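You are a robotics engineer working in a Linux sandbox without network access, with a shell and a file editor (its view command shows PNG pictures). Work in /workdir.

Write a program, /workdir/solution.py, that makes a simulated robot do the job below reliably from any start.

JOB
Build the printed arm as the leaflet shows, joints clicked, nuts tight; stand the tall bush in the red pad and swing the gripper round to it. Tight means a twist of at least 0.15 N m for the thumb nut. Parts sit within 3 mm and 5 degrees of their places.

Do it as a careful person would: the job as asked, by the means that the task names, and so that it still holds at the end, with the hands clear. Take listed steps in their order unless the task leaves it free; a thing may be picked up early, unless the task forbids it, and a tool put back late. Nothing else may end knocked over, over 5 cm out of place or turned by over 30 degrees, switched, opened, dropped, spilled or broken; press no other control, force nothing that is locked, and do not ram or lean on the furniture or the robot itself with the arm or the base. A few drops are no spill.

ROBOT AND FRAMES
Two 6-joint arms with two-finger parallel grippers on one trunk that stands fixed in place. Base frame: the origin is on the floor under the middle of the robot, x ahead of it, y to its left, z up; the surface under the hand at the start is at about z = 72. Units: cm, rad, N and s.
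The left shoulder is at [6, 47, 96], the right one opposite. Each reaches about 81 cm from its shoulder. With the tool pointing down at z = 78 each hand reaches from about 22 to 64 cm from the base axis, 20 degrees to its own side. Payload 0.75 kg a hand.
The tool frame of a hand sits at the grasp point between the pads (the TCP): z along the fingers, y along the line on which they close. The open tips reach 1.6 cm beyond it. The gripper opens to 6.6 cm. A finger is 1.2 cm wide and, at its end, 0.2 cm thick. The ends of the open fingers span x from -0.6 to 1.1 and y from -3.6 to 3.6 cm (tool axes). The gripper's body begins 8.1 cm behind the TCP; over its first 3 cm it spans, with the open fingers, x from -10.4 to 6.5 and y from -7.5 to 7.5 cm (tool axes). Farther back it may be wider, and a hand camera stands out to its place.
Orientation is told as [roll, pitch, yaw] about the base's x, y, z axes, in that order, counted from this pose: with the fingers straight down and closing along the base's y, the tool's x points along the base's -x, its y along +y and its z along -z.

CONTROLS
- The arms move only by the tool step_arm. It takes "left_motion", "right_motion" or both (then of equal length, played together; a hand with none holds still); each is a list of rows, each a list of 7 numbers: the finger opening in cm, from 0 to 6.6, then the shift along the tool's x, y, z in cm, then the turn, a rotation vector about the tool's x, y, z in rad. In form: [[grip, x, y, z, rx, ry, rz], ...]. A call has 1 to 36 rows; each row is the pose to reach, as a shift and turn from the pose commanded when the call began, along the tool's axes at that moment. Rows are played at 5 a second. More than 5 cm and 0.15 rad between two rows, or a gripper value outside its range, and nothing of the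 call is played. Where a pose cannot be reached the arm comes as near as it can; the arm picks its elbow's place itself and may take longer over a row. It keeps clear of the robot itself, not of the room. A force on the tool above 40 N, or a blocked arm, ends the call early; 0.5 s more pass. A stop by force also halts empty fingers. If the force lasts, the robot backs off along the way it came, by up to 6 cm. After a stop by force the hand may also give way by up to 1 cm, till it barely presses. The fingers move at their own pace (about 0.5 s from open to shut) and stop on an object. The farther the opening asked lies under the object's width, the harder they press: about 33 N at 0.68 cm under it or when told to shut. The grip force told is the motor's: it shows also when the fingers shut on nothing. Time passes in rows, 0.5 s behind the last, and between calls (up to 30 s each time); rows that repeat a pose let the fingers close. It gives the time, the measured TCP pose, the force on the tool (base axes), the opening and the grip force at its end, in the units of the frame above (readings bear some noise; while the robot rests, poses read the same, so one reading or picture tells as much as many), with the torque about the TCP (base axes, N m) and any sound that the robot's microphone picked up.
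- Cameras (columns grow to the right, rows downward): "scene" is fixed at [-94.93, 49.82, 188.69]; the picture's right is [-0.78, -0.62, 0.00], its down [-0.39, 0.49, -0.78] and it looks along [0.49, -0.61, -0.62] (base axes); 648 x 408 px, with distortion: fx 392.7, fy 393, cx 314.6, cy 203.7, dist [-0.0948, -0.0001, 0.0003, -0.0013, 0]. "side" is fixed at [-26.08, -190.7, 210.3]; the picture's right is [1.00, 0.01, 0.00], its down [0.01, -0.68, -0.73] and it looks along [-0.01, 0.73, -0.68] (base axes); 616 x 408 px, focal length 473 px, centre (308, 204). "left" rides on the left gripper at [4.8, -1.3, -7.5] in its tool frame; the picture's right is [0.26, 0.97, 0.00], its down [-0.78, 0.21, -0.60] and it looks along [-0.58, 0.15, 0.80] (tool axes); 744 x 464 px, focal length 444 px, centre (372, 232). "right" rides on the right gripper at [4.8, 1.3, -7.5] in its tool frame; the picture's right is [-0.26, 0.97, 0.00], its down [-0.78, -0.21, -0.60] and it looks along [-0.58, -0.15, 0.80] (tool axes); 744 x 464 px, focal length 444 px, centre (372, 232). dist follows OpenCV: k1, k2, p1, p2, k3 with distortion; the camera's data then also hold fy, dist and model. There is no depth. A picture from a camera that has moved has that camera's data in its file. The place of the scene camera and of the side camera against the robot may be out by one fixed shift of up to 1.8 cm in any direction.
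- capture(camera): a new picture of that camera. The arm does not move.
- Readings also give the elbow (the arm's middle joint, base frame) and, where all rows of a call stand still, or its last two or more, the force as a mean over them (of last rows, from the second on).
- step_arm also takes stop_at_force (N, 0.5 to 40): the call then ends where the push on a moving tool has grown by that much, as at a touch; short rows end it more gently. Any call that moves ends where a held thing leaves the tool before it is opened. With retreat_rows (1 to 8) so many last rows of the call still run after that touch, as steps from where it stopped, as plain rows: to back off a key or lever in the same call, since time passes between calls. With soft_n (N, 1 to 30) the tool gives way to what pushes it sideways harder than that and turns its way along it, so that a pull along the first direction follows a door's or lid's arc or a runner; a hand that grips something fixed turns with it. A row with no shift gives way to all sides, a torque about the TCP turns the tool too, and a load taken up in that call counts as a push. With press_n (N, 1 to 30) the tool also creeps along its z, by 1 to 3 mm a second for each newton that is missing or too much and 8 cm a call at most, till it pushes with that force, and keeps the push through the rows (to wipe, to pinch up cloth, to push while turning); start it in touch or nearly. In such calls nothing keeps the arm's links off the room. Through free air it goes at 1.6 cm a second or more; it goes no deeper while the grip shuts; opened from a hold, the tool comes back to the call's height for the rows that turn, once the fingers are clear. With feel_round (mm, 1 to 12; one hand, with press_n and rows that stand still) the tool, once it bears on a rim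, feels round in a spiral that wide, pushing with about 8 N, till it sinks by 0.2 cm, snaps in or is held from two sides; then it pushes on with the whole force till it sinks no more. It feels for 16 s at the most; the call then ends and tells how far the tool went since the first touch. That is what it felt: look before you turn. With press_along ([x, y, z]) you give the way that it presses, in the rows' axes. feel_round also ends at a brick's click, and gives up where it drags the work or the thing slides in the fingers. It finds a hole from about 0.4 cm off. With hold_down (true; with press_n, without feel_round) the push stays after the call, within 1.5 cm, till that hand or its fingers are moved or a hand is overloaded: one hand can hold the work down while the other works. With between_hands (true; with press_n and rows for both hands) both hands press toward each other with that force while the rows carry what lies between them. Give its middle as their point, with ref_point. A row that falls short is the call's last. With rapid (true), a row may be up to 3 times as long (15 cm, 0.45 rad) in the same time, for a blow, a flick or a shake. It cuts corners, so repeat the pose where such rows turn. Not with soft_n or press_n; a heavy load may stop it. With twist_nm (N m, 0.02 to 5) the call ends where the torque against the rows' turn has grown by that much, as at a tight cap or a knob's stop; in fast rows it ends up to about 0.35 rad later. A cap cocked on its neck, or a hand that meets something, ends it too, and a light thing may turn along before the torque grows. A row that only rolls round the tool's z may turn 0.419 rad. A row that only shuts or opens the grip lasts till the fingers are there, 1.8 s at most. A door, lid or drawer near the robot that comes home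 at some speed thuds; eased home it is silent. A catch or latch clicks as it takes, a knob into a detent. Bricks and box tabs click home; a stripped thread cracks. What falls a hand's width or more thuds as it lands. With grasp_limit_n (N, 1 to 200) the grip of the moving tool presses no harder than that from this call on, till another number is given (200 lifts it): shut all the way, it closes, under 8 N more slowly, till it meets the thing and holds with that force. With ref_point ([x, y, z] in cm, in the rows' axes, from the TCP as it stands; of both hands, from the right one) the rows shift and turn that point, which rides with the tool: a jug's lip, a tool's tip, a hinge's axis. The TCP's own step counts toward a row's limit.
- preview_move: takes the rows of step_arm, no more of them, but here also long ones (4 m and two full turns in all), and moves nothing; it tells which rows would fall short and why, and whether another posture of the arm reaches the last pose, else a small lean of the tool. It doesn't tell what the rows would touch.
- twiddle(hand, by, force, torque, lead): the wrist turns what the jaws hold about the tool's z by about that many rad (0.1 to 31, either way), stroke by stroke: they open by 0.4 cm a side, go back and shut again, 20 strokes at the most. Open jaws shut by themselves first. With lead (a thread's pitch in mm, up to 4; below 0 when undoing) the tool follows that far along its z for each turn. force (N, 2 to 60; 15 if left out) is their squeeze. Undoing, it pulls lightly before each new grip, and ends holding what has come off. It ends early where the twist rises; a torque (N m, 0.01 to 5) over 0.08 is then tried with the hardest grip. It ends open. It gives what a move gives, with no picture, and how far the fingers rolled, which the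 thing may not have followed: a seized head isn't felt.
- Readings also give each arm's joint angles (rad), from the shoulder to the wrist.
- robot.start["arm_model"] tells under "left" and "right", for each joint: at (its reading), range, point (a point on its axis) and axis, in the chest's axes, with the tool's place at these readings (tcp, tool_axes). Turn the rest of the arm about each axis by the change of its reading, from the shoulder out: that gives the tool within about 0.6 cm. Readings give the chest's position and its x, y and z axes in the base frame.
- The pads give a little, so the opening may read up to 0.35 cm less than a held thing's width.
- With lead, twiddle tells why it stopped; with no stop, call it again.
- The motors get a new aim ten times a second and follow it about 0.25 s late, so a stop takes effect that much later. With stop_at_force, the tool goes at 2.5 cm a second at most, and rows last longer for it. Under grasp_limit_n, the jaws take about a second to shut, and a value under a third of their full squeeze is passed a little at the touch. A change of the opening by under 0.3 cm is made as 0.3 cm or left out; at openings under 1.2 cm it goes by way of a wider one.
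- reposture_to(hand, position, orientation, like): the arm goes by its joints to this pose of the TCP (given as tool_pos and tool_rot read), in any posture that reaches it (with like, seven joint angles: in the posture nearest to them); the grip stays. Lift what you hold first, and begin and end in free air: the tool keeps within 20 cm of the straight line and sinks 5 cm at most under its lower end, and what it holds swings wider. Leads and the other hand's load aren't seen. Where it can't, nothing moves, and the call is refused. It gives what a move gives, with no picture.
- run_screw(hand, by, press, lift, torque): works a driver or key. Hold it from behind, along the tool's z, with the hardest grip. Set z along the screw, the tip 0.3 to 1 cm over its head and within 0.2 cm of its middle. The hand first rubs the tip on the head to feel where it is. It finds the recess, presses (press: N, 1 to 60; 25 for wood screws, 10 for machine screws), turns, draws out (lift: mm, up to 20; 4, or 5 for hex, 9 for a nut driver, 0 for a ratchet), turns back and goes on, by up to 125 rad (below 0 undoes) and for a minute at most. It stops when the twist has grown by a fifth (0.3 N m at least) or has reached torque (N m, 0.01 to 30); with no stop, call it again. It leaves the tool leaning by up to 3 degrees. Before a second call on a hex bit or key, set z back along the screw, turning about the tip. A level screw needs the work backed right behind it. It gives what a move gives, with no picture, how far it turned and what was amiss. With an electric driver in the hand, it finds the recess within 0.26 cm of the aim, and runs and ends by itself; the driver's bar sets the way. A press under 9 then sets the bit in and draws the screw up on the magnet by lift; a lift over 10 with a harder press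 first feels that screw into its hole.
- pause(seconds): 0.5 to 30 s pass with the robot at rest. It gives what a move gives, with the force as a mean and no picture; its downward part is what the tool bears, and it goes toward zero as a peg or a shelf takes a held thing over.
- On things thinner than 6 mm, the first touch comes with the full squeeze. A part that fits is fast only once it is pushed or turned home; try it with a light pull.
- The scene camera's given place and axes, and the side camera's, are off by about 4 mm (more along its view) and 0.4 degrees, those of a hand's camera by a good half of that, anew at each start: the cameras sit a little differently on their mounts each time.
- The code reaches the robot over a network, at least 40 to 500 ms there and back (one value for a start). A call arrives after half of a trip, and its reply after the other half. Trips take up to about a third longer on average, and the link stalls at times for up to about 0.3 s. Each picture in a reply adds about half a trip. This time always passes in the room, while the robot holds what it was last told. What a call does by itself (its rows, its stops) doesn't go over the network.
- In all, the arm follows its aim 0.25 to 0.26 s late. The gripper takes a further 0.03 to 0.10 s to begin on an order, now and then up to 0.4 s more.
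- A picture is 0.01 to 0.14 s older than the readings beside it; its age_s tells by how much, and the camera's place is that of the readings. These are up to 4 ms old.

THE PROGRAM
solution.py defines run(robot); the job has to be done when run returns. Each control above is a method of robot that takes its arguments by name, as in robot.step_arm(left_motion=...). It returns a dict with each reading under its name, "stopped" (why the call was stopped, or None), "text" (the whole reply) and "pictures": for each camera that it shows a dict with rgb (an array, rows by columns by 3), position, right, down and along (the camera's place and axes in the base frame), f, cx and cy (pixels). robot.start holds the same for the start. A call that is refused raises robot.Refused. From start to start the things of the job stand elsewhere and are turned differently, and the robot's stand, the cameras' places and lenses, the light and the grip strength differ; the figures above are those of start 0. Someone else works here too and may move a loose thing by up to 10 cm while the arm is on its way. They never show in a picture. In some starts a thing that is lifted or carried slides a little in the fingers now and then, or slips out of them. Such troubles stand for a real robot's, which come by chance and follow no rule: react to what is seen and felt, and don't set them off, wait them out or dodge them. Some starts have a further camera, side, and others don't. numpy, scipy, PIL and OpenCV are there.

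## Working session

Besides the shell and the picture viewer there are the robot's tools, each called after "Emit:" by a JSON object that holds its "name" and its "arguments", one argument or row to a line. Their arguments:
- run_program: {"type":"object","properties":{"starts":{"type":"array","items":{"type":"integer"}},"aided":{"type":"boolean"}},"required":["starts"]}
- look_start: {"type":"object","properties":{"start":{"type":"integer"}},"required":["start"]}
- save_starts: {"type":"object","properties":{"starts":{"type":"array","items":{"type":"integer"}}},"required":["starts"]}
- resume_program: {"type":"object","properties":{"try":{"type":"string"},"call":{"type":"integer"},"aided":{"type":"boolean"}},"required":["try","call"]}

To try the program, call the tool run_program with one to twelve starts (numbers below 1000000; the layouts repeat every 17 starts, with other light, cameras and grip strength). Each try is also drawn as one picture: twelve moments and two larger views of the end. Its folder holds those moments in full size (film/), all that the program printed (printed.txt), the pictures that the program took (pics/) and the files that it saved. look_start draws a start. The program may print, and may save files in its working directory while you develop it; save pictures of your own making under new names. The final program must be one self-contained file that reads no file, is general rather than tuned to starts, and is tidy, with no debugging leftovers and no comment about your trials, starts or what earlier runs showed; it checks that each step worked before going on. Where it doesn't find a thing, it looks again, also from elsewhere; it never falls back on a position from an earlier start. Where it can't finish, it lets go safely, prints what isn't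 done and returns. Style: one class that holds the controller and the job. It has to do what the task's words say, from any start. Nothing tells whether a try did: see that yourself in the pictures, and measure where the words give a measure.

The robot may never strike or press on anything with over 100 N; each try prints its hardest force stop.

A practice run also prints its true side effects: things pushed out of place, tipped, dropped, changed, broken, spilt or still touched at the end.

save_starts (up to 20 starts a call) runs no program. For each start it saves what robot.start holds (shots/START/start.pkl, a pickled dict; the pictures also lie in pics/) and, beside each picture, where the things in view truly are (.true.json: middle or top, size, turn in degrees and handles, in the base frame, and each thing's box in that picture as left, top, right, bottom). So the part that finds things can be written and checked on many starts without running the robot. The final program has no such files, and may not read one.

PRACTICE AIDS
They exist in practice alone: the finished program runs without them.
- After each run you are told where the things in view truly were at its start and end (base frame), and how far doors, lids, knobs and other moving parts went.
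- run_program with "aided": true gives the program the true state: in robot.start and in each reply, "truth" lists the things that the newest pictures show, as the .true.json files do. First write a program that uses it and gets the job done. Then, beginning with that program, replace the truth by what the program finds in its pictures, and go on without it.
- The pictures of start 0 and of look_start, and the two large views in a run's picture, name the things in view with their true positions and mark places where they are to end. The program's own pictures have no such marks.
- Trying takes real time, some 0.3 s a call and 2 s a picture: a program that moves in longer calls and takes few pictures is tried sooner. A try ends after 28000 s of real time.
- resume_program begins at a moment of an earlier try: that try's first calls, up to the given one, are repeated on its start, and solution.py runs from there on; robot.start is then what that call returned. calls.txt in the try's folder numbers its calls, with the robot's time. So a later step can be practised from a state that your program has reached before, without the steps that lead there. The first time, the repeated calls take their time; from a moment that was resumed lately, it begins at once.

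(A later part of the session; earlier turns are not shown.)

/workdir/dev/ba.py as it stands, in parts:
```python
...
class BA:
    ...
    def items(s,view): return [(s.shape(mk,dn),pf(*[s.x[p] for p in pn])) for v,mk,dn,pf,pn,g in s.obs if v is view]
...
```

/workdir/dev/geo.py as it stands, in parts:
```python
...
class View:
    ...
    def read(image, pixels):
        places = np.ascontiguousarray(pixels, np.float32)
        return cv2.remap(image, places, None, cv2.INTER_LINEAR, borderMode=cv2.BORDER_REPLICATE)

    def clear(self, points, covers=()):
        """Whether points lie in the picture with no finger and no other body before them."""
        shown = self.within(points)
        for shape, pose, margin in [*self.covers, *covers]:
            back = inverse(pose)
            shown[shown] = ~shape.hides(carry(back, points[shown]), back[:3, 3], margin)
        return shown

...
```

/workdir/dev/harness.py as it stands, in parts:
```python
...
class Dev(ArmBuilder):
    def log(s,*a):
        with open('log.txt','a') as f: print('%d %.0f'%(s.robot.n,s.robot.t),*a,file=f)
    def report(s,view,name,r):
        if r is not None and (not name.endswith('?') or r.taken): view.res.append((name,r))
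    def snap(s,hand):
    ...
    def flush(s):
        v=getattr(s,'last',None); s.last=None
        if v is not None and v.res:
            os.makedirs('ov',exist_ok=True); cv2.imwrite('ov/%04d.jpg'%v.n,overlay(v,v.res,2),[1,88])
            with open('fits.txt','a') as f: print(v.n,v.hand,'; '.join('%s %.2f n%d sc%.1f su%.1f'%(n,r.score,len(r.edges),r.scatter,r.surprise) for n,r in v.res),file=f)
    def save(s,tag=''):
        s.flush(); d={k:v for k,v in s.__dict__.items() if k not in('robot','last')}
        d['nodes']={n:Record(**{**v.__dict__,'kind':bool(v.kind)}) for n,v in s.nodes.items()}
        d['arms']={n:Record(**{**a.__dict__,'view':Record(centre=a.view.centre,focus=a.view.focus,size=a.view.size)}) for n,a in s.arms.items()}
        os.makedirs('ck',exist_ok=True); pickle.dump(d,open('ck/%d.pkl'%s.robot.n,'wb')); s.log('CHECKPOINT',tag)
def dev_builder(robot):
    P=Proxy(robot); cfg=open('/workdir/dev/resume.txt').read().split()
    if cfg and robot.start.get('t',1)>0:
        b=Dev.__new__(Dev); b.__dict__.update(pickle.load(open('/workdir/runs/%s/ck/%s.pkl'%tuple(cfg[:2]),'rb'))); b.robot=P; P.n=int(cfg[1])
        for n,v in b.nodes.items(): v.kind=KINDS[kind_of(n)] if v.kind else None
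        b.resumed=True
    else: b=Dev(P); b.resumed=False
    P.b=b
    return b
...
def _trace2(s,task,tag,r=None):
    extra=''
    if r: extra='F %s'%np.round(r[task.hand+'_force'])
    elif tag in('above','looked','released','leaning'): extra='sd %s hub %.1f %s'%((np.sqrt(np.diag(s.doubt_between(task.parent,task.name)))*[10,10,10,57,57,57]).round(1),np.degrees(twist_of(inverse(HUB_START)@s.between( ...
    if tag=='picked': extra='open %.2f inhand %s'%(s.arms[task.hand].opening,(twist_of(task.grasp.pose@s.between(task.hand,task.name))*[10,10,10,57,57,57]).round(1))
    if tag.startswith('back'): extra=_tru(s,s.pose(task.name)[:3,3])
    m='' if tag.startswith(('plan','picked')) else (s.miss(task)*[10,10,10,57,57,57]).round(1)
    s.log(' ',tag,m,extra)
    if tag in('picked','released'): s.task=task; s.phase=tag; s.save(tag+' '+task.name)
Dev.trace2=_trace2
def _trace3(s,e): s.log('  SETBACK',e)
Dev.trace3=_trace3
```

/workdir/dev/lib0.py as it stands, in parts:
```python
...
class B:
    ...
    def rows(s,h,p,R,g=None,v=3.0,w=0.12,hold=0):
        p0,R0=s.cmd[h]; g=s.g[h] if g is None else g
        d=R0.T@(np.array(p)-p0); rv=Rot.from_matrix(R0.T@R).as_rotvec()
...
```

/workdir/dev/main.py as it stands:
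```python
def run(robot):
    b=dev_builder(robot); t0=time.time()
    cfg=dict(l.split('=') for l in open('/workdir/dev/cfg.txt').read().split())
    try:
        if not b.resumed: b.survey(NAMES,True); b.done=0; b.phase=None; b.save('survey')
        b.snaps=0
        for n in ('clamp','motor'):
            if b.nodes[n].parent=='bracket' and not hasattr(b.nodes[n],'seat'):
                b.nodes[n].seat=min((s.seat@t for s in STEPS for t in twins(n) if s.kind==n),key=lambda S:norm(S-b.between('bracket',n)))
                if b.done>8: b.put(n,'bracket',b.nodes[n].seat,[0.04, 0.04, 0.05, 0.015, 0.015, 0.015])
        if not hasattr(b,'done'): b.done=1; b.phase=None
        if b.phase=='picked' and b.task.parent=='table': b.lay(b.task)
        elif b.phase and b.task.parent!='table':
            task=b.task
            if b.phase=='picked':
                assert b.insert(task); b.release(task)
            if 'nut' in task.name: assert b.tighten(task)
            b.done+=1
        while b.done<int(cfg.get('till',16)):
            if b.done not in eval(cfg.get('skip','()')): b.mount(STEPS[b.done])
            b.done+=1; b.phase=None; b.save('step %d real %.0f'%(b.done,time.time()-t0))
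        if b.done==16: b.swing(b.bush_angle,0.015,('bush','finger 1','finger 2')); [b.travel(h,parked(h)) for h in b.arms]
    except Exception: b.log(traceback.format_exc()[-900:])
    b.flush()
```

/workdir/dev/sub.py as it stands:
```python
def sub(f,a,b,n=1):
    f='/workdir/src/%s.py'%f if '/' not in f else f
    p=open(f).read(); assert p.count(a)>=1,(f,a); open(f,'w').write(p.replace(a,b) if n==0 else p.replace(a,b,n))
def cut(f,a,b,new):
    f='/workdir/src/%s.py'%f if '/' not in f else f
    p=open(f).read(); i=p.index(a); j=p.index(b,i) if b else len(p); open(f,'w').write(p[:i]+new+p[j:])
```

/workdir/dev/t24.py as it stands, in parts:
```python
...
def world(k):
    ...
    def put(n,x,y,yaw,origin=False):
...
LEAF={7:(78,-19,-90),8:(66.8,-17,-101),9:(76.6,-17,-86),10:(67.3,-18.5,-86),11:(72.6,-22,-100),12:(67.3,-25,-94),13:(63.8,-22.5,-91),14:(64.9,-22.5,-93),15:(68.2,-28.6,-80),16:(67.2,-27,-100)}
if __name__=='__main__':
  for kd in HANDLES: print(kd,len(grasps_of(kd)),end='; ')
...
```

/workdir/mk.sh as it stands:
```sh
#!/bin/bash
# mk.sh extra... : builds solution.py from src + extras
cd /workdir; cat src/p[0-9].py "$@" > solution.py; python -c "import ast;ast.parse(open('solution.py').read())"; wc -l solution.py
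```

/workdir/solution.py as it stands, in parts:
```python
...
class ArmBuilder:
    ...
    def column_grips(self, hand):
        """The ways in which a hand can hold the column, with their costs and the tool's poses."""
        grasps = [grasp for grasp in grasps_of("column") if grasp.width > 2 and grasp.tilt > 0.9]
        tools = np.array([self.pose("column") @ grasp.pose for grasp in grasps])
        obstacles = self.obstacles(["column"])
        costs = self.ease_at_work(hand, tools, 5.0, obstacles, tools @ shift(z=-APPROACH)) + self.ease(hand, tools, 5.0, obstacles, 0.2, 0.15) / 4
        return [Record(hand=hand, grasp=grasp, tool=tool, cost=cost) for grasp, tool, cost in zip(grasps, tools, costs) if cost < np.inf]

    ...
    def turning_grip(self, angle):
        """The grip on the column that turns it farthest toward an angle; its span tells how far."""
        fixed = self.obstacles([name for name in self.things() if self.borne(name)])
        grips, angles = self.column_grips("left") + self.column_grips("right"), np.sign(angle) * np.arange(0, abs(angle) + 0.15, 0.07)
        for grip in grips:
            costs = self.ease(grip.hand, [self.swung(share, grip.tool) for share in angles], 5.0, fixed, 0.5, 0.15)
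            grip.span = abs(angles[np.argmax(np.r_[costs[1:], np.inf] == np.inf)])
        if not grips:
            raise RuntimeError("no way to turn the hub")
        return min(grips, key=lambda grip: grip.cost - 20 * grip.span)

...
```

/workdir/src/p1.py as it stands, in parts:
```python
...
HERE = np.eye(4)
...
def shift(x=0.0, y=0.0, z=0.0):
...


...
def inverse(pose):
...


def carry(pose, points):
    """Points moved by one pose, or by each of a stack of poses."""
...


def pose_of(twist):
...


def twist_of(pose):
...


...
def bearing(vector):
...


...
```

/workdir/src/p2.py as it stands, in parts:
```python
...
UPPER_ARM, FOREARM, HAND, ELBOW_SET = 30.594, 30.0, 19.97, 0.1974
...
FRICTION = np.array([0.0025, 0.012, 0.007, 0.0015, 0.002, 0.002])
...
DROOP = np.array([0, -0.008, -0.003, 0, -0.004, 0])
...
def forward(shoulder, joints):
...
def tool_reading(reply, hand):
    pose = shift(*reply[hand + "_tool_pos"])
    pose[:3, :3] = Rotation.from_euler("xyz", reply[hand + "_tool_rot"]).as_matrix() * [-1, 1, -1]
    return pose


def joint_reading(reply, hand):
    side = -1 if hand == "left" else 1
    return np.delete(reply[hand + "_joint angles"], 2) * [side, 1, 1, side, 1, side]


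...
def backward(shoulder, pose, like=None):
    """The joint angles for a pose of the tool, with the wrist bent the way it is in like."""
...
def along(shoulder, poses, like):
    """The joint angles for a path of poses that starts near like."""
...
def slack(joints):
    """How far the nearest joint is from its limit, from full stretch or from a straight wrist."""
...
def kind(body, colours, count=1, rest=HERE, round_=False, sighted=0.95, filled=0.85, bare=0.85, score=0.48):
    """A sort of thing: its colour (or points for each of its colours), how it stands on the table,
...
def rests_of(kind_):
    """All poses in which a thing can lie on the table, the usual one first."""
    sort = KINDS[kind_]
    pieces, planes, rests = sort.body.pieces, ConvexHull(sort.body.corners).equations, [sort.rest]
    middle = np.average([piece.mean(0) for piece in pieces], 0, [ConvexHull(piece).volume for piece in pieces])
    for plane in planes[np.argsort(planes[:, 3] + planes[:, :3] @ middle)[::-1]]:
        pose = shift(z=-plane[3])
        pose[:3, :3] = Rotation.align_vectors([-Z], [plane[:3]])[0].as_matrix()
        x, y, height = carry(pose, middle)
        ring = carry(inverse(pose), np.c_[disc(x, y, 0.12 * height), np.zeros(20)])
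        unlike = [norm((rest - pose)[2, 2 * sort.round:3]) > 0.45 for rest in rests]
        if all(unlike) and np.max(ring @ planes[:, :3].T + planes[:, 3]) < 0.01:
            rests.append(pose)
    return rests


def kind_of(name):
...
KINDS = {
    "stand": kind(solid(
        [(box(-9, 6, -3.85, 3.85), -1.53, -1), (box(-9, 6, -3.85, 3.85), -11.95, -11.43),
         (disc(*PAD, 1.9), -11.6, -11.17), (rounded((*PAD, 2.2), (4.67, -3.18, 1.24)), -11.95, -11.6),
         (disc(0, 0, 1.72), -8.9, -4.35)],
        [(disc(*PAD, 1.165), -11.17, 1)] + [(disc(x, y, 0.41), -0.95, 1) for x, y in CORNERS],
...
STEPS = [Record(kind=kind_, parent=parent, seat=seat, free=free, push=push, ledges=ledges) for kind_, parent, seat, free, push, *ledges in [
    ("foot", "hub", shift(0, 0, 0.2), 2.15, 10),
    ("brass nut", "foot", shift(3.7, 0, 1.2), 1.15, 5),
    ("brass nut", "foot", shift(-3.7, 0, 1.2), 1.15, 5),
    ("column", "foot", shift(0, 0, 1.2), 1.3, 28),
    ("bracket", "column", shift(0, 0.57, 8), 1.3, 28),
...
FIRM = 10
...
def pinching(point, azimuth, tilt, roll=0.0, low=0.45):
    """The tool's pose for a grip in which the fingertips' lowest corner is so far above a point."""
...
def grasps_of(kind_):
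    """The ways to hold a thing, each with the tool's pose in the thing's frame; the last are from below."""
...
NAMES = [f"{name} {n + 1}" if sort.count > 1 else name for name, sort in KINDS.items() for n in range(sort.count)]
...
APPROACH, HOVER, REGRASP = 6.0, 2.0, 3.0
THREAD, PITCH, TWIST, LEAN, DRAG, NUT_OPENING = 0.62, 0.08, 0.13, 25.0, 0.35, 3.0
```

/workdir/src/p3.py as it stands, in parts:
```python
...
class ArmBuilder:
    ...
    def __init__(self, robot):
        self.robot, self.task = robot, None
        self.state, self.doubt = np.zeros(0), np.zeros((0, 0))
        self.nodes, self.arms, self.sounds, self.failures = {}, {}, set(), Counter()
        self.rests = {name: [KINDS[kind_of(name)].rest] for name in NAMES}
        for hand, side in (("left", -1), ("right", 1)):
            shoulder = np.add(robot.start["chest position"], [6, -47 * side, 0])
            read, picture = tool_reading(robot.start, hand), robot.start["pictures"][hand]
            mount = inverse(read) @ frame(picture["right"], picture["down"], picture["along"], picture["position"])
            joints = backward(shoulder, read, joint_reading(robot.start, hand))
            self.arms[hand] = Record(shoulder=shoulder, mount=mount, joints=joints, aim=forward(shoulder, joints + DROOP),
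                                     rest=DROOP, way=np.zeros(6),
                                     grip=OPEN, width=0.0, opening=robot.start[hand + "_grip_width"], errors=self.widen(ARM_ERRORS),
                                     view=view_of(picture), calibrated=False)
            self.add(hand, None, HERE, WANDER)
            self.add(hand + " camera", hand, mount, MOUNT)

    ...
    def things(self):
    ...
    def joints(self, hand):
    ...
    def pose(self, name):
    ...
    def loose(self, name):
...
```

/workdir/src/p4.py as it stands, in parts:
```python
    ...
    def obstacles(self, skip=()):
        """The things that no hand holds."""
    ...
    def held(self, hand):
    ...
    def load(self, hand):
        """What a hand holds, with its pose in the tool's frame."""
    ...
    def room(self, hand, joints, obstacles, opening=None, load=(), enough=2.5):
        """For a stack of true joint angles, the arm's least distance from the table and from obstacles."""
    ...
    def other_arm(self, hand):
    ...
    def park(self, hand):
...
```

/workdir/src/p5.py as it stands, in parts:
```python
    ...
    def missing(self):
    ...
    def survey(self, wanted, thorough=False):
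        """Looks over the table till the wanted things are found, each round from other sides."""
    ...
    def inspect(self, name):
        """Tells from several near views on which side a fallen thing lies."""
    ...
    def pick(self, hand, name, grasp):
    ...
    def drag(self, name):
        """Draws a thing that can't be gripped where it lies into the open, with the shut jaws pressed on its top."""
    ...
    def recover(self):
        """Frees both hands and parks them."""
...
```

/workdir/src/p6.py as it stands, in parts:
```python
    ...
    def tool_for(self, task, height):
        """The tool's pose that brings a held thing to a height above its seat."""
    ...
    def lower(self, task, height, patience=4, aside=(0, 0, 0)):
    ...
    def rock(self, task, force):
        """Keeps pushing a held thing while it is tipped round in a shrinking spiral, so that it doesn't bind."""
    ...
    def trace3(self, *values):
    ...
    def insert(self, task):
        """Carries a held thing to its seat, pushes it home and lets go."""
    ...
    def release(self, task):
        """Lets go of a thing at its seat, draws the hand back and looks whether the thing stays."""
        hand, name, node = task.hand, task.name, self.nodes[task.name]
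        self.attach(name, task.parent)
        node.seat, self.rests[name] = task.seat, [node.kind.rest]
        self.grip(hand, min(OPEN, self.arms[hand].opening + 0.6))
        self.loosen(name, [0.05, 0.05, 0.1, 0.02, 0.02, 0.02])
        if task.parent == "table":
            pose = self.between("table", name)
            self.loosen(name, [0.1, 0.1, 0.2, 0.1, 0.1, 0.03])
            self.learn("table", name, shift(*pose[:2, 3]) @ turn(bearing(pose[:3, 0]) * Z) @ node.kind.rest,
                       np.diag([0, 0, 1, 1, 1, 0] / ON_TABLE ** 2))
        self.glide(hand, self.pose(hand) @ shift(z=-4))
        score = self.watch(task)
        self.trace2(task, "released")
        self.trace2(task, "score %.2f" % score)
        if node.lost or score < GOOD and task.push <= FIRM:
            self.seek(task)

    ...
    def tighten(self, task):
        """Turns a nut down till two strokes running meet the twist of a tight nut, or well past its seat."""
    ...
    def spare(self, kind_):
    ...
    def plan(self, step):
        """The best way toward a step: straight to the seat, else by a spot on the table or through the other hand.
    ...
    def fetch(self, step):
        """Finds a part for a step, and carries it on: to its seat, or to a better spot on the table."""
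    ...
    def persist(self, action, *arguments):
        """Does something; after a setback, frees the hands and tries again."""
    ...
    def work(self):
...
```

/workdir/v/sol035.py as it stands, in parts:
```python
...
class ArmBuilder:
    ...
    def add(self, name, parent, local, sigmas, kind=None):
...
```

```bash
cd /workdir/dev && python - <<'EOF'
from sub import *
sub('p2','+ planes[:, 3]) < 0.01:','+ planes[:, 3]) < 0.02:')
H='/workdir/dev/harness.py'
sub(H,"if r is not None and (not name.endswith('?') or r.taken): view.res.append((name,r))","if r is not None: view.res.append((name,r))")
sub(H,"        b.resumed=True\n","        b.resumed=True\n        for k,v in dict(sounds=set(),failures=Counter(),rests={n:[KINDS[kind_of(n)].rest] for n in NAMES}).items(): b.__dict__.setdefault(k,v)\n")
sub(H,"    if tag=='picked': extra='open %.2f inhand %s'%(s.arms[task.hand].opening,(twist_of(task.grasp.pose@","    if tag=='plan': G=grasps_of(task.kind); extra='%s to %s %.1f '%(task.name,task.parent,task.cost)+' '.join('%s w%.1f t%d r%d%s'%(h,G[n].width,np.degrees(G[n].tilt),G[n].roll,'' if p is None else ' @%s'%p[:3,3].round()) for h,n,p in task.holds)\n    if tag=='picked': extra='open %.2f inhand %s'%(s.arms[task.hand].opening,(twist_of(grasps_of(task.kind)[task.holds[-1][1]].pose@")
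sub(H,"s.task=task; s.phase=tag;","s.phase=tag;")
sub(H,"def _trace3(s,e): s.log('  SETBACK',e)","def _trace3(s,e): s.log('  SETBACK' if isinstance(e,Exception) else '  NOTE',e)")
open('/workdir/dev/main.py','w').write('''def run(robot):
    b=dev_builder(robot); t0=time.time()
    cfg=dict(l.split('=') for l in open('/workdir/dev/cfg.txt').read().split())
    try:
        if not b.resumed: b.survey(NAMES,True); b.done=0; b.phase=None; b.save('survey')
        if b.phase=='picked':
            try: (b.lay if b.task.parent=='table' else b.insert)(b.task)
            except Setback as e: b.trace3(e); b.persist(b.recover)
        while b.done<int(cfg.get('till',16)):
            if not b.phase: b.task=None; b.failures.clear()
            try:
                if b.done not in eval(cfg.get('skip','()')): b.persist(b.mount,STEPS[b.done])
            except RuntimeError as e:
                b.log('FAILED',e)
                if 'nut' not in STEPS[b.done].kind: raise
                b.persist(b.recover)
            b.done+=1; b.phase=None; b.save('step %d real %.0f cpu %.0f'%(b.done,time.time()-t0,time.process_time()))
        if b.done==16: b.persist(b.serve); b.log('ALL DONE')
    except Exception: b.log(traceback.format_exc()[-900:])
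    try: b.persist(b.recover)
    except Exception: b.log(traceback.format_exc()[-900:])
    b.flush()
''')
EOF
cat cfg.txt resume.txt; (python t24b.py 14 16 > /tmp/a.txt 2>&1 & python t24b.py 7 11 > /tmp/b.txt 2>&1; wait; cat /tmp/a.txt /tmp/b.txt); cat t45.py
```

```text
till=16
14 31s foot: 3.4l(w4.5 t48 r0) | brass nut: 3.6l(w2.1 t48 r0) {r t38 105..9} | brass nut: 2.8l(w2.1 t35 r0) {l t38 -4..-88} | column: 4.0l(w3.8 t28 r0)->[45 14 -90] 1.7l(w2.4 t55 r0) | bracket: 9.8l(w0.5 t48 r0)->[45 20 -90] 3.5l(w5.2 t48 r0) | motor: 11.8r(w3.4 t28 r0)l(w3.4 t0 r0 @95) | clamp: DRAG | black nut: 3.3r(w2.1 t35 r0) {r t54 93..-14} | black nut: 3.0l(w2.1 t48 r0) {r t46 79..7} | upper arm: 3.1r(w4.0 t0 r0) | forearm: 2.4r(w3.0 t10 r0) | body: 3.7r(w4.2 t55 r0) | finger: 3.0r(w1.6 t28 r0) | finger: 5.8r(w1.6 t48 r0)->[41 -24 -150] 2.7r(w1.6 t28 r0) | bush: 1.7r(w2.1 t20 r0)
16 26s foot: 3.6l(w4.5 t48 r0) | brass nut: 3.6l(w2.1 t48 r0) {r t38 105..9} | brass nut: 2.7l(w2.1 t35 r0) {l t38 -4..-88} | column: DRAG | bracket: 9.0l(w1.2 t55 r0)->[50 14 -90] 3.7l(w5.2 t48 r0) | motor: 12.1r(w3.4 t35 r0)l(w3.4 t0 r0 @95) | clamp: 14.3l(w2.2 t55 r0)r(w2.2 t80 r0 @99) | black nut: 4.1l(w2.1 t55 r0) {r t54 93..-14} | black nut: 2.8l(w2.1 t48 r0) {r t46 79..7} | upper arm: 3.1r(w4.0 t0 r0) | forearm: 2.5r(w3.0 t0 r0) | cap: 2.3r(w2.4 t20 r0) | body: 4.0r(w4.2 t55 r0) | finger: 4.3r(w1.6 t28 r0) | finger: 4.2r(w1.6 t20 r0) | bush: 1.7r(w2.1 t35 r0)
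7 29s foot: 5.5l(w1.0 t42 r0) | brass nut: 3.7l(w2.1 t48 r0) {r t46 75..9} | brass nut: 2.7l(w2.1 t35 r0) {l t38 -4..-76} | column: 2.5l(w2.4 t55 r0) | bracket: 10.8l(w1.2 t48 r0)->[45 2 -90] 5.3r(w1.2 t55 r0) | motor: 12.2r(w3.4 t28 r0)l(w3.4 t0 r0 @95) | clamp: 10.8r(w2.2 t35 r0)l(w2.2 t70 r0 @99) | black nut: 4.1l(w2.1 t55 r0) {r t59 70..10} | black nut: 2.9l(w2.1 t48 r0) {l t54 -10..-70} | upper arm: 5.5r(w4.0 t42 r3) | forearm: 2.6r(w3.0 t0 r0) | cap: 2.6r(w2.4 t35 r0) | body: 2.9r(w4.2 t0 r0) | finger: 4.6r(w1.6 t28 r3) | finger: 4.4r(w1.6 t0 r0) | bush: 2.1r(w2.1 t48 r0)
11 27s foot: 3.7l(w4.5 t48 r0) | brass nut: 3.7l(w2.1 t48 r0) {r t46 75..9} | brass nut: 3.3l(w2.1 t35 r0) {l t38 -4..-76} | column: 3.8l(w3.8 t20 r0)->[50 14 -90] 1.9l(w2.4 t55 r0) | bracket: 9.4l(w1.2 t55 r0)->[50 20 -90] 4.1l(w5.2 t55 r0) | motor: 12.6r(w3.4 t35 r0)l(w3.4 t0 r0 @95) | clamp: 10.8r(w2.2 t20 r0)l(w2.2 t70 r0 @99) | black nut: 4.1l(w2.1 t55 r0) {r t59 70..10} | black nut: 3.0l(w2.1 t48 r0) {l t54 -10..-70} | upper arm: 4.9r(w4.0 t20 r0) | forearm: 2.8r(w3.0 t0 r0) | cap: 2.3r(w2.4 t10 r0) | body: 3.0r(w4.2 t42 r0) | finger: 3.0r(w1.6 t20 r0) | finger: 3.2r(w1.6 t20 r0) | bush: 1.9r(w2.1 t28 r0)
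from t31 import *
for run,ck,name in (('035_start1',802,'black nut'),('035_start4',763,'black nut'),('035_start7',106,'brass nut'),('035_start3',320,'brass nut')):
    b=load('/workdir/runs/%s/ck/%d.pkl'%(run,ck)); T=b.task; P=(b.pose(T.parent)@T.seat)[:3,3]
    h,tl,az=b.strokes_for(T.name,P); arm=b.arms[h]
    print(run,h,np.degrees(tl).round(),np.degrees(az[[0,-1]]).round(),'seat',P.round(2),'bend',b.bend(h,STRETCHED).round(3))
    for dz in (0,0.6,3.1):
        q=backward(arm.shoulder,pinching(P+[0,0,dz],az[0],tl)); print('  ',dz,q.round(2),b.reading_for(h,q).round(2))
```

```bash
cd /workdir/dev && cat > t47.py <<'EOF'
from t24 import *
b=world(16)
for s in STEPS[:3]: b.put(b.spare(s.kind)[0],s.parent,s.seat,np.zeros(6))
P=b.pose('column'); print(P[:3,3],np.degrees(bearing(P[:3,0])), b.pose('leaflet')[:3,3],[(n,b.pose(n)[:2,3].round()) for n in b.things() if b.loose(n) and norm(b.pose(n)[:2,3]-P[:2,3])<15])
obs=b.obstacles(['column']); G=grasps_of('column')
for h in b.arms:
    sh=b.arms[h].shoulder; out=[]
    for n,g in enumerate(G):
        T=P@g.pose; span=norm(carry(T,-HAND*Z)-sh)
        if span<60.59:
            q=backward(sh,T); r=[b.room(h,backward(sh,T@shift(z=-d))[None],obs,g.opening)[0] for d in (0,1.3,6)]
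            out.append((min(r),slack(q),span,g.width,np.degrees(g.tilt),g.roll,np.degrees(bearing(T[:3,2])),q[2],q[4]))
    out=np.array(out); print(h,len(out))
    if len(out): o=out[out[:,1]>-0.1]; print(o[np.argsort(-o[:,0])][:8])
EOF
python t47.py; grep -h "column" ../shots/16/pics/*.true.json | head -2 | cut -c1-300
```

```text
[67.2 -2.2 72. ] -127.00000000000001 [ 67.2 -27.   72. ] [('column', array([67., -2.])), ('bracket', array([70., 11.]))]
left 27
[]
right 65
[[-0.   -0.08 60.31  0.7  48.    0.   53.    0.39  0.71]
 [-0.56 -0.03 59.9   0.7  48.    3.14 53.    0.5   0.65]
 [-0.69 -0.09 60.25  2.4  48.    0.   53.    0.41  0.68]
 [-1.03  0.03 58.85  0.7  55.    0.   53.    0.68  0.47]
 [-1.12 -0.06 59.48  1.   62.    0.   53.    0.58  0.41]
 [-1.17  0.01 59.49  0.7  48.    0.   33.    0.58  0.53]
 [-1.23 -0.05 59.84  2.4  48.    3.14 53.    0.51  0.62]
 [-1.29 -0.05 59.23  1.   62.    3.14 53.    0.62  0.39]]
{"time_s": 0.0, "things": [{"name": "arm foot", "centre": [55.7, 15.3, 73.2], "size": [9.7, 4.5, 2.5], "yaw": -64.0, "tilt": 0, "foot_top_z": [72.0, 74.5], "box": [303, 220, 396, 271]}, {"name": "gear motor", "centre": [38.2, 9.1, 73.9], "size": [5.0, 3.7, 9.6], "yaw": -92.0, "tilt": 89, "foot_top_z
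{"time_s": 0.0, "things": [{"name": "arm foot", "centre": [55.7, 15.3, 73.2], "size": [9.7, 4.5, 2.5], "yaw": -64.0, "tilt": 0, "foot_top_z": [72.0, 74.5], "box": [699, 92, 744, 122]}, {"name": "gear motor", "centre": [38.2, 9.1, 73.9], "size": [5.0, 3.7, 9.6], "yaw": -92.0, "tilt": 89, "foot_top_z"
```

```bash
cd /workdir/dev && cat > t47.py <<'EOF'
from t24 import *
b=world(16)
for s in STEPS[:3]: b.put(b.spare(s.kind)[0],s.parent,s.seat,np.zeros(6))
P=b.pose('column'); h='right'; sh=b.arms[h].shoulder
names=[n for n in b.things() if n!='column']
for pt,w in (((1,0,8.2),.7),((-.9,0,8.2),1.)):
  print(pt)
  for tilt in (44,48,52,56,60,65,70):
    row=''
    for az in range(20,90,7):
        T=pinching(carry(P,pt),np.radians(az),np.radians(tilt),0,0); q=backward(sh,T); span=norm(carry(T,-HAND*Z)-sh)
        if span>60.55: row+='        .        '; continue
        r=[(min(b.room(h,backward(sh,T@shift(z=-d))[None],[(b.nodes[n].kind.body,b.pose(n))],w+1.4)[0] for d in(0,1.3,6)),n) for n in names]; m=min(r)
        row+=' %5.1f %-5s e%.2f'%(m[0],m[1][:5],q[2])
    print(tilt,row)
EOF
python t47.py
```

```text
(1, 0, 8.2)
44         .                .          -1.0 foot  e0.30        .                .                .                .                .                .                .        
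48   -1.4 foot  e0.42  -1.3 foot  e0.54  -1.1 foot  e0.58  -0.5 stand e0.57  -0.1 stand e0.50  -0.1 foot  e0.30        .                .                .                .        
52   -1.7 stand e0.61  -1.7 brass e0.69  -1.3 stand e0.72  -1.0 stand e0.71  -0.5 stand e0.66  -0.6 brass e0.55        .                .                .                .        
56   -1.7 stand e0.72  -1.7 brass e0.79  -1.6 stand e0.82  -1.2 stand e0.81  -1.0 foot  e0.76  -1.0 brass e0.67  -0.8 foot  e0.49        .                .                .        
60   -2.0 brass e0.80  -2.1 brass e0.86  -1.7 brass e0.89  -1.4 foot  e0.88  -1.5 foot  e0.84  -1.4 foot  e0.75  -0.8 foot  e0.61        .                .                .        
65   -3.3 brass e0.87  -3.1 brass e0.93  -2.1 foot  e0.96  -1.8 foot  e0.95  -1.8 foot  e0.91  -1.8 foot  e0.83  -0.8 foot  e0.69  -0.6 stand e0.43        .                .        
70   -3.7 brass e0.91  -3.4 brass e0.98  -2.1 foot  e1.00  -1.8 foot  e1.00  -1.8 foot  e0.95  -1.8 foot  e0.87  -1.2 stand e0.74  -1.0 stand e0.51        .                .        
(-0.9, 0, 8.2)
44         .                .                .                .                .                .                .                .                .                .        
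48         .                .                .                .                .                .                .                .                .                .        
52         .                .          -1.6 brass e0.37  -0.3 stand e0.35        .                .                .                .                .                .        
56   -1.7 stand e0.35  -1.7 brass e0.52  -1.6 foot  e0.57  -0.7 stand e0.56  -0.3 foot  e0.49        .                .                .                .                .        
60   -1.6 foot  e0.53  -1.7 brass e0.64  -1.7 foot  e0.68  -0.9 foot  e0.68  -0.9 foot  e0.62  -0.9 foot  e0.48        .                .                .                .        
65   -2.6 brass e0.65  -2.6 brass e0.74  -2.3 brass e0.78  -1.7 brass e0.77  -1.6 brass e0.72  -1.0 foot  e0.60  -0.5 foot  e0.33        .                .                .        
70   -3.6 brass e0.71  -3.7 brass e0.80  -2.7 foot  e0.83  -1.8 brass e0.83  -1.8 brass e0.78  -1.3 foot  e0.67  -0.9 stand e0.46        .                .                .        
```

```bash
cd /workdir/dev && sed -i 's/for d in(0,1.3,6)/for d in(0,1.3)/' t47.py && python t47.py
```

```text
(1, 0, 8.2)
44         .                .          -1.0 foot  e0.30        .                .                .                .                .                .                .        
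48   -1.4 foot  e0.42  -1.3 foot  e0.54  -1.1 foot  e0.58  -0.5 stand e0.57  -0.1 stand e0.50  -0.1 foot  e0.30        .                .                .                .        
52   -1.7 stand e0.61  -1.5 stand e0.69  -1.3 stand e0.72  -1.0 stand e0.71  -0.5 stand e0.66  -0.6 brass e0.55        .                .                .                .        
56   -1.7 stand e0.72  -1.5 stand e0.79  -1.6 stand e0.82  -1.2 stand e0.81  -1.0 foot  e0.76  -1.0 brass e0.67  -0.8 foot  e0.49        .                .                .        
60   -2.0 brass e0.80  -2.1 brass e0.86  -1.7 brass e0.89  -1.4 foot  e0.88  -1.5 foot  e0.84  -1.4 foot  e0.75  -0.8 foot  e0.61        .                .                .        
65   -3.3 brass e0.87  -3.1 brass e0.93  -2.1 foot  e0.96  -1.8 foot  e0.95  -1.8 foot  e0.91  -1.8 foot  e0.83  -0.8 foot  e0.69  -0.6 stand e0.43        .                .        
70   -3.7 brass e0.91  -3.4 brass e0.98  -2.1 foot  e1.00  -1.8 foot  e1.00  -1.8 foot  e0.95  -1.8 foot  e0.87  -1.2 stand e0.74  -1.0 stand e0.51        .                .        
(-0.9, 0, 8.2)
44         .                .                .                .                .                .                .                .                .                .        
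48         .                .                .                .                .                .                .                .                .                .        
52         .                .          -0.8 stand e0.37  -0.3 stand e0.35        .                .                .                .                .                .        
56   -1.7 stand e0.35  -1.3 stand e0.52  -0.9 stand e0.57  -0.7 stand e0.56  -0.3 foot  e0.49        .                .                .                .                .        
60   -1.6 stand e0.53  -1.3 stand e0.64  -1.3 brass e0.68  -0.9 foot  e0.68  -0.9 foot  e0.62  -0.9 foot  e0.48        .                .                .                .        
65   -2.6 brass e0.65  -2.6 brass e0.74  -2.3 brass e0.78  -1.3 foot  e0.77  -1.1 foot  e0.72  -1.0 foot  e0.60  -0.5 foot  e0.33        .                .                .        
70   -3.6 brass e0.71  -3.7 brass e0.80  -2.7 foot  e0.83  -1.4 hub   e0.83  -1.4 foot  e0.78  -1.3 foot  e0.67  -0.9 stand e0.46        .                .                .        
```

```bash
cd /workdir/dev && sed -i "s/h='right'/h='left'/; s/range(20,90,7)/range(-67,-20,7)/; s/(44,48,52,56,60,65,70)/(52,56,60,65,70,75,80)/; s/for d in(0,1.3)/for d in(0,1.3,5)/; s/e%.2f'%(m\[0\],m\[1\]\[:5\],q\[2\])/e%.2f w%.2f'%(m[0],m[1][:5],q[2],q[4])/; s/'        .        '/'           .           '/" t47.py && python t47.py
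```

```text
(1, 0, 8.2)
52            .                      .                      .                      .                      .                      .                      .           
56            .                      .                      .                      .                      .                      .                      .           
60            .                      .                      .                      .                      .                      .                      .           
65            .                      .                      .             -0.8 foot  e0.46 w0.25  -1.5 foot  e0.50 w0.18  -1.8 foot  e0.45 w0.27           .           
70            .                      .             -1.3 stand e0.46 w0.31  -1.3 stand e0.57 w0.15  -1.7 foot  e0.60 w0.02  -1.8 brass e0.56 w0.17  -1.8 brass e0.43 w0.34
75            .                      .             -1.8 stand e0.53 w0.31  -1.8 stand e0.62 w0.18  -2.2 stand e0.65 w0.13  -2.2 stand e0.62 w0.20  -2.2 stand e0.50 w0.33
80            .                      .             -1.8 stand e0.54 w0.36  -1.8 stand e0.64 w0.28  -2.5 stand e0.67 w0.25  -3.2 stand e0.63 w0.29  -2.8 stand e0.52 w0.37
(-0.9, 0, 8.2)
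52            .                      .                      .                      .                      .                      .                      .           
56            .                      .                      .                      .                      .                      .                      .           
60            .                      .                      .                      .                      .                      .                      .           
65            .                      .                      .             -0.7 stand e0.46 w0.27  -0.7 stand e0.51 w0.18  -1.1 stand e0.48 w0.23  -1.8 brass e0.32 w0.40
70            .                      .             -0.9 stand e0.43 w0.34  -1.3 stand e0.57 w0.18  -1.3 stand e0.61 w0.02  -1.5 foot  e0.59 w0.14  -1.8 brass e0.48 w0.30
75            .                      .             -1.6 stand e0.50 w0.34  -1.7 stand e0.62 w0.21  -1.6 stand e0.66 w0.13  -2.2 stand e0.64 w0.18  -2.2 stand e0.54 w0.30
80            .                      .             -1.7 stand e0.52 w0.38  -1.8 stand e0.64 w0.30  -1.8 stand e0.67 w0.26  -2.5 stand e0.65 w0.28  -3.2 stand e0.56 w0.36
```

```bash
cd /workdir/dev && cat > mock.py <<'EOF'
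# control-flow smoke test: perfect robot, no vision
from t24 import *
import traceback
class Mock:
    Refused=KeyError
    def __init__(s,b): s.b=b; s.aim={h:a.aim for h,a in b.arms.items()}; s.q={h:a.joints for h,a in b.arms.items()}; s.w={h:6.6 for h in b.arms}; s.want=2.07; s.touch=False; s.n=0; s.say=''
    def step_arm(s,left_motion=None,right_motion=None,**o):
        h='left' if left_motion else 'right'; rows=left_motion or right_motion; a=s.b.arms[h]; s.n+=1; assert len(rows)<=36
        lim=3 if o.get('rapid') else 1; prev=HERE
        for r in rows:
            P=pose_of(np.array(r[1:])); d=twist_of(inverse(prev)@P); prev=P
            assert norm(d[:3])<=5*lim and norm(d[3:])<=.15*lim and 0<=r[0]<=6.6,(d,r)
        s.aim[h]=a.aim@P
        if not s.touch: s.q[h]=backward(a.shoulder,s.aim[h],s.q[h])-DROOP-a.way*FRICTION
        s.w[h]=rows[-1][0] or s.want
        r=dict(stopped=None,text=s.say); s.say=''
        for h,a in s.b.arms.items():
            T=forward(a.shoulder,s.q[h]); side=-1 if h=='left' else 1
            r.update({h+'_tool_pos':T[:3,3],h+'_tool_rot':Rotation.from_matrix(T[:3,:3]*[-1,1,-1]).as_euler('xyz'),h+'_joint angles':np.insert(s.q[h]*[side,1,1,side,1,side],2,0),h+'_grip_width':s.w[h],h+'_moment':np.zeros(3)})
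        return r
class M(ArmBuilder):
    def snap(s,h): return Record(hand=h)
    def study(s,v,first=()): return {n:0.6 for n in s.things()}
    def find_hub(s,v): pass
    def track(s,*a): return None
    def scan(s,v):
        for n in s.missing():
            if n in s.nodes: s.put(n,'table',shift(*s.pose(n)[:2,3])@s.nodes[n].kind.rest,np.zeros(6))
    def sightings(s,*a): return []
    def close_on(s,h,n,g): s.robot.want=g.width-.1; super().close_on(h,n,g); s.robot.want=2.07
    def play(s,h,p,grip=None,touching=False,**o):
        s.robot.touch=touching and s.__dict__.get('pressing'); w=s.robot.want
        if s.held(h): s.robot.want=s.arms[h].width
        r=super().play(h,p,grip,touching,**o); s.robot.want=w; return r
    def press(s,t,a,b):
        s.lower(t,THREAD*('nut' in t.kind)); s.pressing=True
        if b>FIRM: s.rock(t,5); s.robot.say='snap'
        super().press(t,a,b); s.pressing=False
    def slide_in(s,t,*a): super().slide_in(t,*a); return True
    def trace2(s,t,tag,*a):
        if tag.startswith(('plan','released','swing')): print(s.robot.n,tag,t.name,t.parent,flush=True)
    def trace3(s,e): print('  !',e)
if __name__=='__main__':
    b=world(int(sys.argv[1])); b.__class__=M; b.robot=Mock(b)
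    for n in NAMES:
        if n not in b.nodes: print('adding',n); b.add(n,'table',shift(30+3*len(n),20-45*(n[-1]=='2')),np.zeros(6),KINDS[kind_of(n)])
    if len(sys.argv)>2:
        T=b.plan(STEPS[0]); h,n,_=T.holds[0]; b.pick(h,T.name,grasps_of('foot')[n]); b.recover(); b.survey(['foot']); b.inspect('foot'); b.drag('clamp'); b.survey(['clamp']); sys.exit()
    b.work()
EOF
(timeout 560 python mock.py 0 > /tmp/a.txt 2>&1 & timeout 560 python mock.py 14 x > /tmp/b.txt 2>&1; wait; tail -60 /tmp/a.txt | cut -c1-150; tail -20 /tmp/b.txt)
```

```text
14 plan foot hub
48 released foot hub
48 plan brass nut 1 foot
77 released brass nut 1 foot
Setback: the brass nut isn't tight
  ! the brass nut isn't tight
569 plan brass nut 2 foot
598 released brass nut 2 foot
Setback: the brass nut isn't tight
  ! the brass nut isn't tight
984 plan column table
1008 released column table
1008 plan column foot
1042 released column foot
1042 plan bracket column
1077 released bracket column
1077 plan motor table
Setback: no free way for the left arm
  ! no free way for the left arm
Setback: no free way for the left arm
  ! no free way for the left arm
Setback: no free way for the left arm
  ! no free way for the left arm
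Setback: no free way for the left arm
  ! no free way for the left arm
Setback: no free way for the left arm
  ! no free way for the left arm
Setback: no free way for the left arm
  ! no free way for the left arm
Stopped: too many setbacks. Not done: motor, clamp, black nut, black nut, upper arm, forearm, cap, body, finger, finger, bush, the swing to the bush.
Setback: no free way for the left arm
  ! no free way for the left arm
Setback: no free way for the left arm
  ! no free way for the left arm
Setback: no free way for the left arm
  ! no free way for the left arm
Setback: no free way for the left arm
  ! no free way for the left arm
Setback: no free way for the left arm
  ! no free way for the left arm
Setback: no free way for the left arm
  ! no free way for the left arm
adding cap
  ! drag clamp right -1.2 [-3.46 -2.    0.  ]
```

```bash
cd /workdir/dev && cat > t48.py <<'EOF'
from mock import *
b=world(0); b.__class__=M; b.robot=Mock(b)
for s in STEPS[:5]: b.put(b.spare(s.kind)[0],s.parent,s.seat,np.zeros(6))
try: b.fetch(STEPS[5])
except Setback: traceback.print_exc()
h='left'; print(b.held(h),b.pose(h)[:3,3],b.pose(h)[:3,2],b.joints(h),b.pose('motor')[:3,3],b.pose('right')[:3,3])
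for n in b.things():
    if n!='motor':
        r=b.room(h,b.joints(h)[None],[(b.nodes[n].kind.body,b.pose(n))],None,b.load(h))[0]
        if r<2.4: print(n,r)
T=b.task; g=b.tool_for(T,T.free+HOVER); print(g[:3,3],backward(b.arms[h].shoulder,g),b.room(h,backward(b.arms[h].shoulder,g)[None],b.obstacles()+b.other_arm(h),None,b.load(h)))
pickle.dump((b.pose(h),g),open('/tmp/x.pkl','wb'))
for d in [(0,0,1),(0,0,2),(0,0,4),(0,0,7),(-2,0,0),(0,2,0),(0,4,0),(2,0,0)]:
    q=backward(b.arms[h].shoulder,shift(*d)@b.pose(h)); print(d,slack(q).round(2),b.room(h,q[None],b.obstacles(),None,b.load(h)))
EOF
python t48.py 2>&1 | tail -32 | cut -c1-170
```

```text
0 plan motor table
25 released motor table
[] [39.37  2.03 78.17] [ 0.45  0.   -0.89] [-1.07  0.81  1.33  0.55  0.85 -1.41] [37.92  2.03 73.88] [ 35.99 -29.99 104.  ]
[39.38  2.   80.47] [-1.07  0.77  1.32  0.53  0.89 -1.38] [2.36]
(0, 0, 1) 0.41 [1.39]
(0, 0, 2) 0.43 [2.16]
(0, 0, 4) 0.47 [2.5]
(0, 0, 7) 0.52 [2.5]
(-2, 0, 0) 0.42 [0.6]
(0, 2, 0) 0.45 [0.66]
(0, 4, 0) 0.49 [0.94]
(2, 0, 0) 0.36 [0.98]
```

```bash
cd /workdir/dev && cat > t48.py <<'EOF'
from mock import *
b=world(0); b.__class__=M; b.robot=Mock(b)
for s in STEPS[:4]: b.put(b.spare(s.kind)[0],s.parent,s.seat,np.zeros(6))
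b.fetch(STEPS[4])
try: b.park('left')
except Setback: traceback.print_exc()
h='left'; print(b.held(h),b.pose(h)[:3,3],b.pose(h)[:3,2],b.joints(h),b.pose('right')[:3,3],b.arms[h].opening)
for n in b.things():
        r=b.room(h,b.joints(h)[None],[(b.nodes[n].kind.body,b.pose(n))],None,b.load(h))[0]
        if r<2.4: print(n,r)
for rise, back in ((0,1),(0,2),(0,4),(0, 7), (7, 0), (8, 8), (16, 5), (24, 12), (12, 18)):
    q=backward(b.arms[h].shoulder,shift(z=rise)@b.pose(h)@shift(z=-back),b.joints(h)); print(rise,back,q,slack(q).round(2),b.room(h,q[None],b.obstacles()+b.other_arm(h),None,b.load(h)))
EOF
python t48.py 2>&1 | tail -22 | cut -c1-170
```

```text
0 plan bracket column
35 released bracket column
[] [ 36.06  29.97 104.02] [ 0.3  -0.17 -0.94] [-0.52 -0.27  1.96 -3.13 -1.09  3.12] [ 52.99 -12.16  98.5 ] 1.6999999999999997
0 1 [-0.52 -0.28  1.95 -3.13 -1.12  3.12] -1.32 [2.5]
0 2 [-0.52 -0.3   1.93 -3.13 -1.16  3.12] -1.36 [2.5]
0 4 [-0.52 -0.32  1.89 -3.13 -1.22  3.12] -1.42 [2.5]
0 7 [-0.52 -0.35  1.82 -3.13 -1.32  3.12] -1.52 [2.5]
7 0 [-0.52 -0.27  1.73 -3.13 -1.33  3.12] -1.53 [2.5]
8 8 [-0.52 -0.29  1.45 -3.13 -1.62  3.12] -1.82 [2.5]
16 5 [-0.52 -0.16  1.14 -3.13 -1.81  3.12] -2.01 [2.5]
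24 12 [-0.52  0.16  0.21 -3.13 -2.42  3.13] -2.62 [2.5]
12 18 [-0.52 -0.01  0.56 -3.13 -2.24  3.12] -2.44 [2.5]
```

```bash
cd /workdir/dev && python - <<'EOF'
from sub import *
sub('/workdir/dev/mock.py',"s.q[h]=backward(a.shoulder,s.aim[h],s.q[h])-DROOP","s.q[h]=along(a.shoulder,[a.aim@pose_of(np.array(r[1:])) for r in rows],s.q[h])[-1]-DROOP")
sub('/workdir/dev/mock.py',"    def trace3(","    def tighten(s,t):\n        s.put(t.name,t.parent,t.seat,np.zeros(6)); super().tighten(t)\n    def trace3(")
EOF
(timeout 570 python mock.py 0 > /tmp/a.txt 2>&1 & timeout 570 python mock.py 9 > /tmp/b.txt 2>&1; wait; for f in a b; do tail -70 /tmp/$f.txt | grep -v "released\|Setback" | cut -c1-150 | tr '\n' ';'; echo; done)
```

```text
14 plan foot hub;48 plan brass nut 1 foot;239 plan brass nut 2 foot;430 plan column table;454 plan column foot;488 plan bracket column;523 plan motor table;548 plan motor bracket;596 plan clamp bracket;631 plan black nut 1 bracket;746 plan black nut 2 bracket;862 plan upper arm motor;897 plan forearm upper arm;936 plan cap upper arm;972 plan body forearm;1008 plan finger 1 body;1042 plan finger 2 body;1076 plan bush stand;1102 swing right 1.3 w3.8 t80 r3 span 24 go -43.1 column foot;1114 swing left -19.0 column foot;1114 swing left 1.3 w3.8 t80 r3 span 24 go -19.0 column foot;1129 swing left -0.0 column foot;The arm is built, and its gripper is at the bush.;
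14 plan foot hub;48 plan brass nut 1 foot;239 plan brass nut 2 foot;430 plan column foot;464 plan bracket column;500 plan motor table;525 plan motor bracket;578 plan clamp bracket;628 plan black nut 1 table;652 plan black nut 1 bracket;779 plan black nut 2 bracket;908 plan upper arm table;933 plan upper arm motor;967 plan forearm upper arm;1006 plan cap upper arm;1041 plan body forearm;1074 plan finger 1 body;1106 plan finger 2 table;1130 plan finger 2 body;1163 plan bush stand;1188 swing right 1.4 w3.8 t80 r3 span 16 go -41.5 column foot;1200 swing left -25.5 column foot;1200 swing left 1.7 w3.8 t80 r3 span 32 go -25.5 column foot;1215 swing left -0.0 column foot;The arm is built, and its gripper is at the bush.;
```

```bash
cd /workdir/dev && python - <<'EOF'
from sub import *
sub('p6','5.0, obstacles, 0.2, 0.15) / 4','5.0, obstacles, 0.2, 0.11) / 4')
sub('p6','5.0, fixed, 0.5, 0.15)','5.0, fixed, 0.5, 0.11)')
EOF
cd .. && : > dev/resume.txt && ./mk.sh dev/harness.py dev/main.py && python -m py_compile solution.py && cp solution.py v/sol038.py
```

```text
2302 solution.py
```

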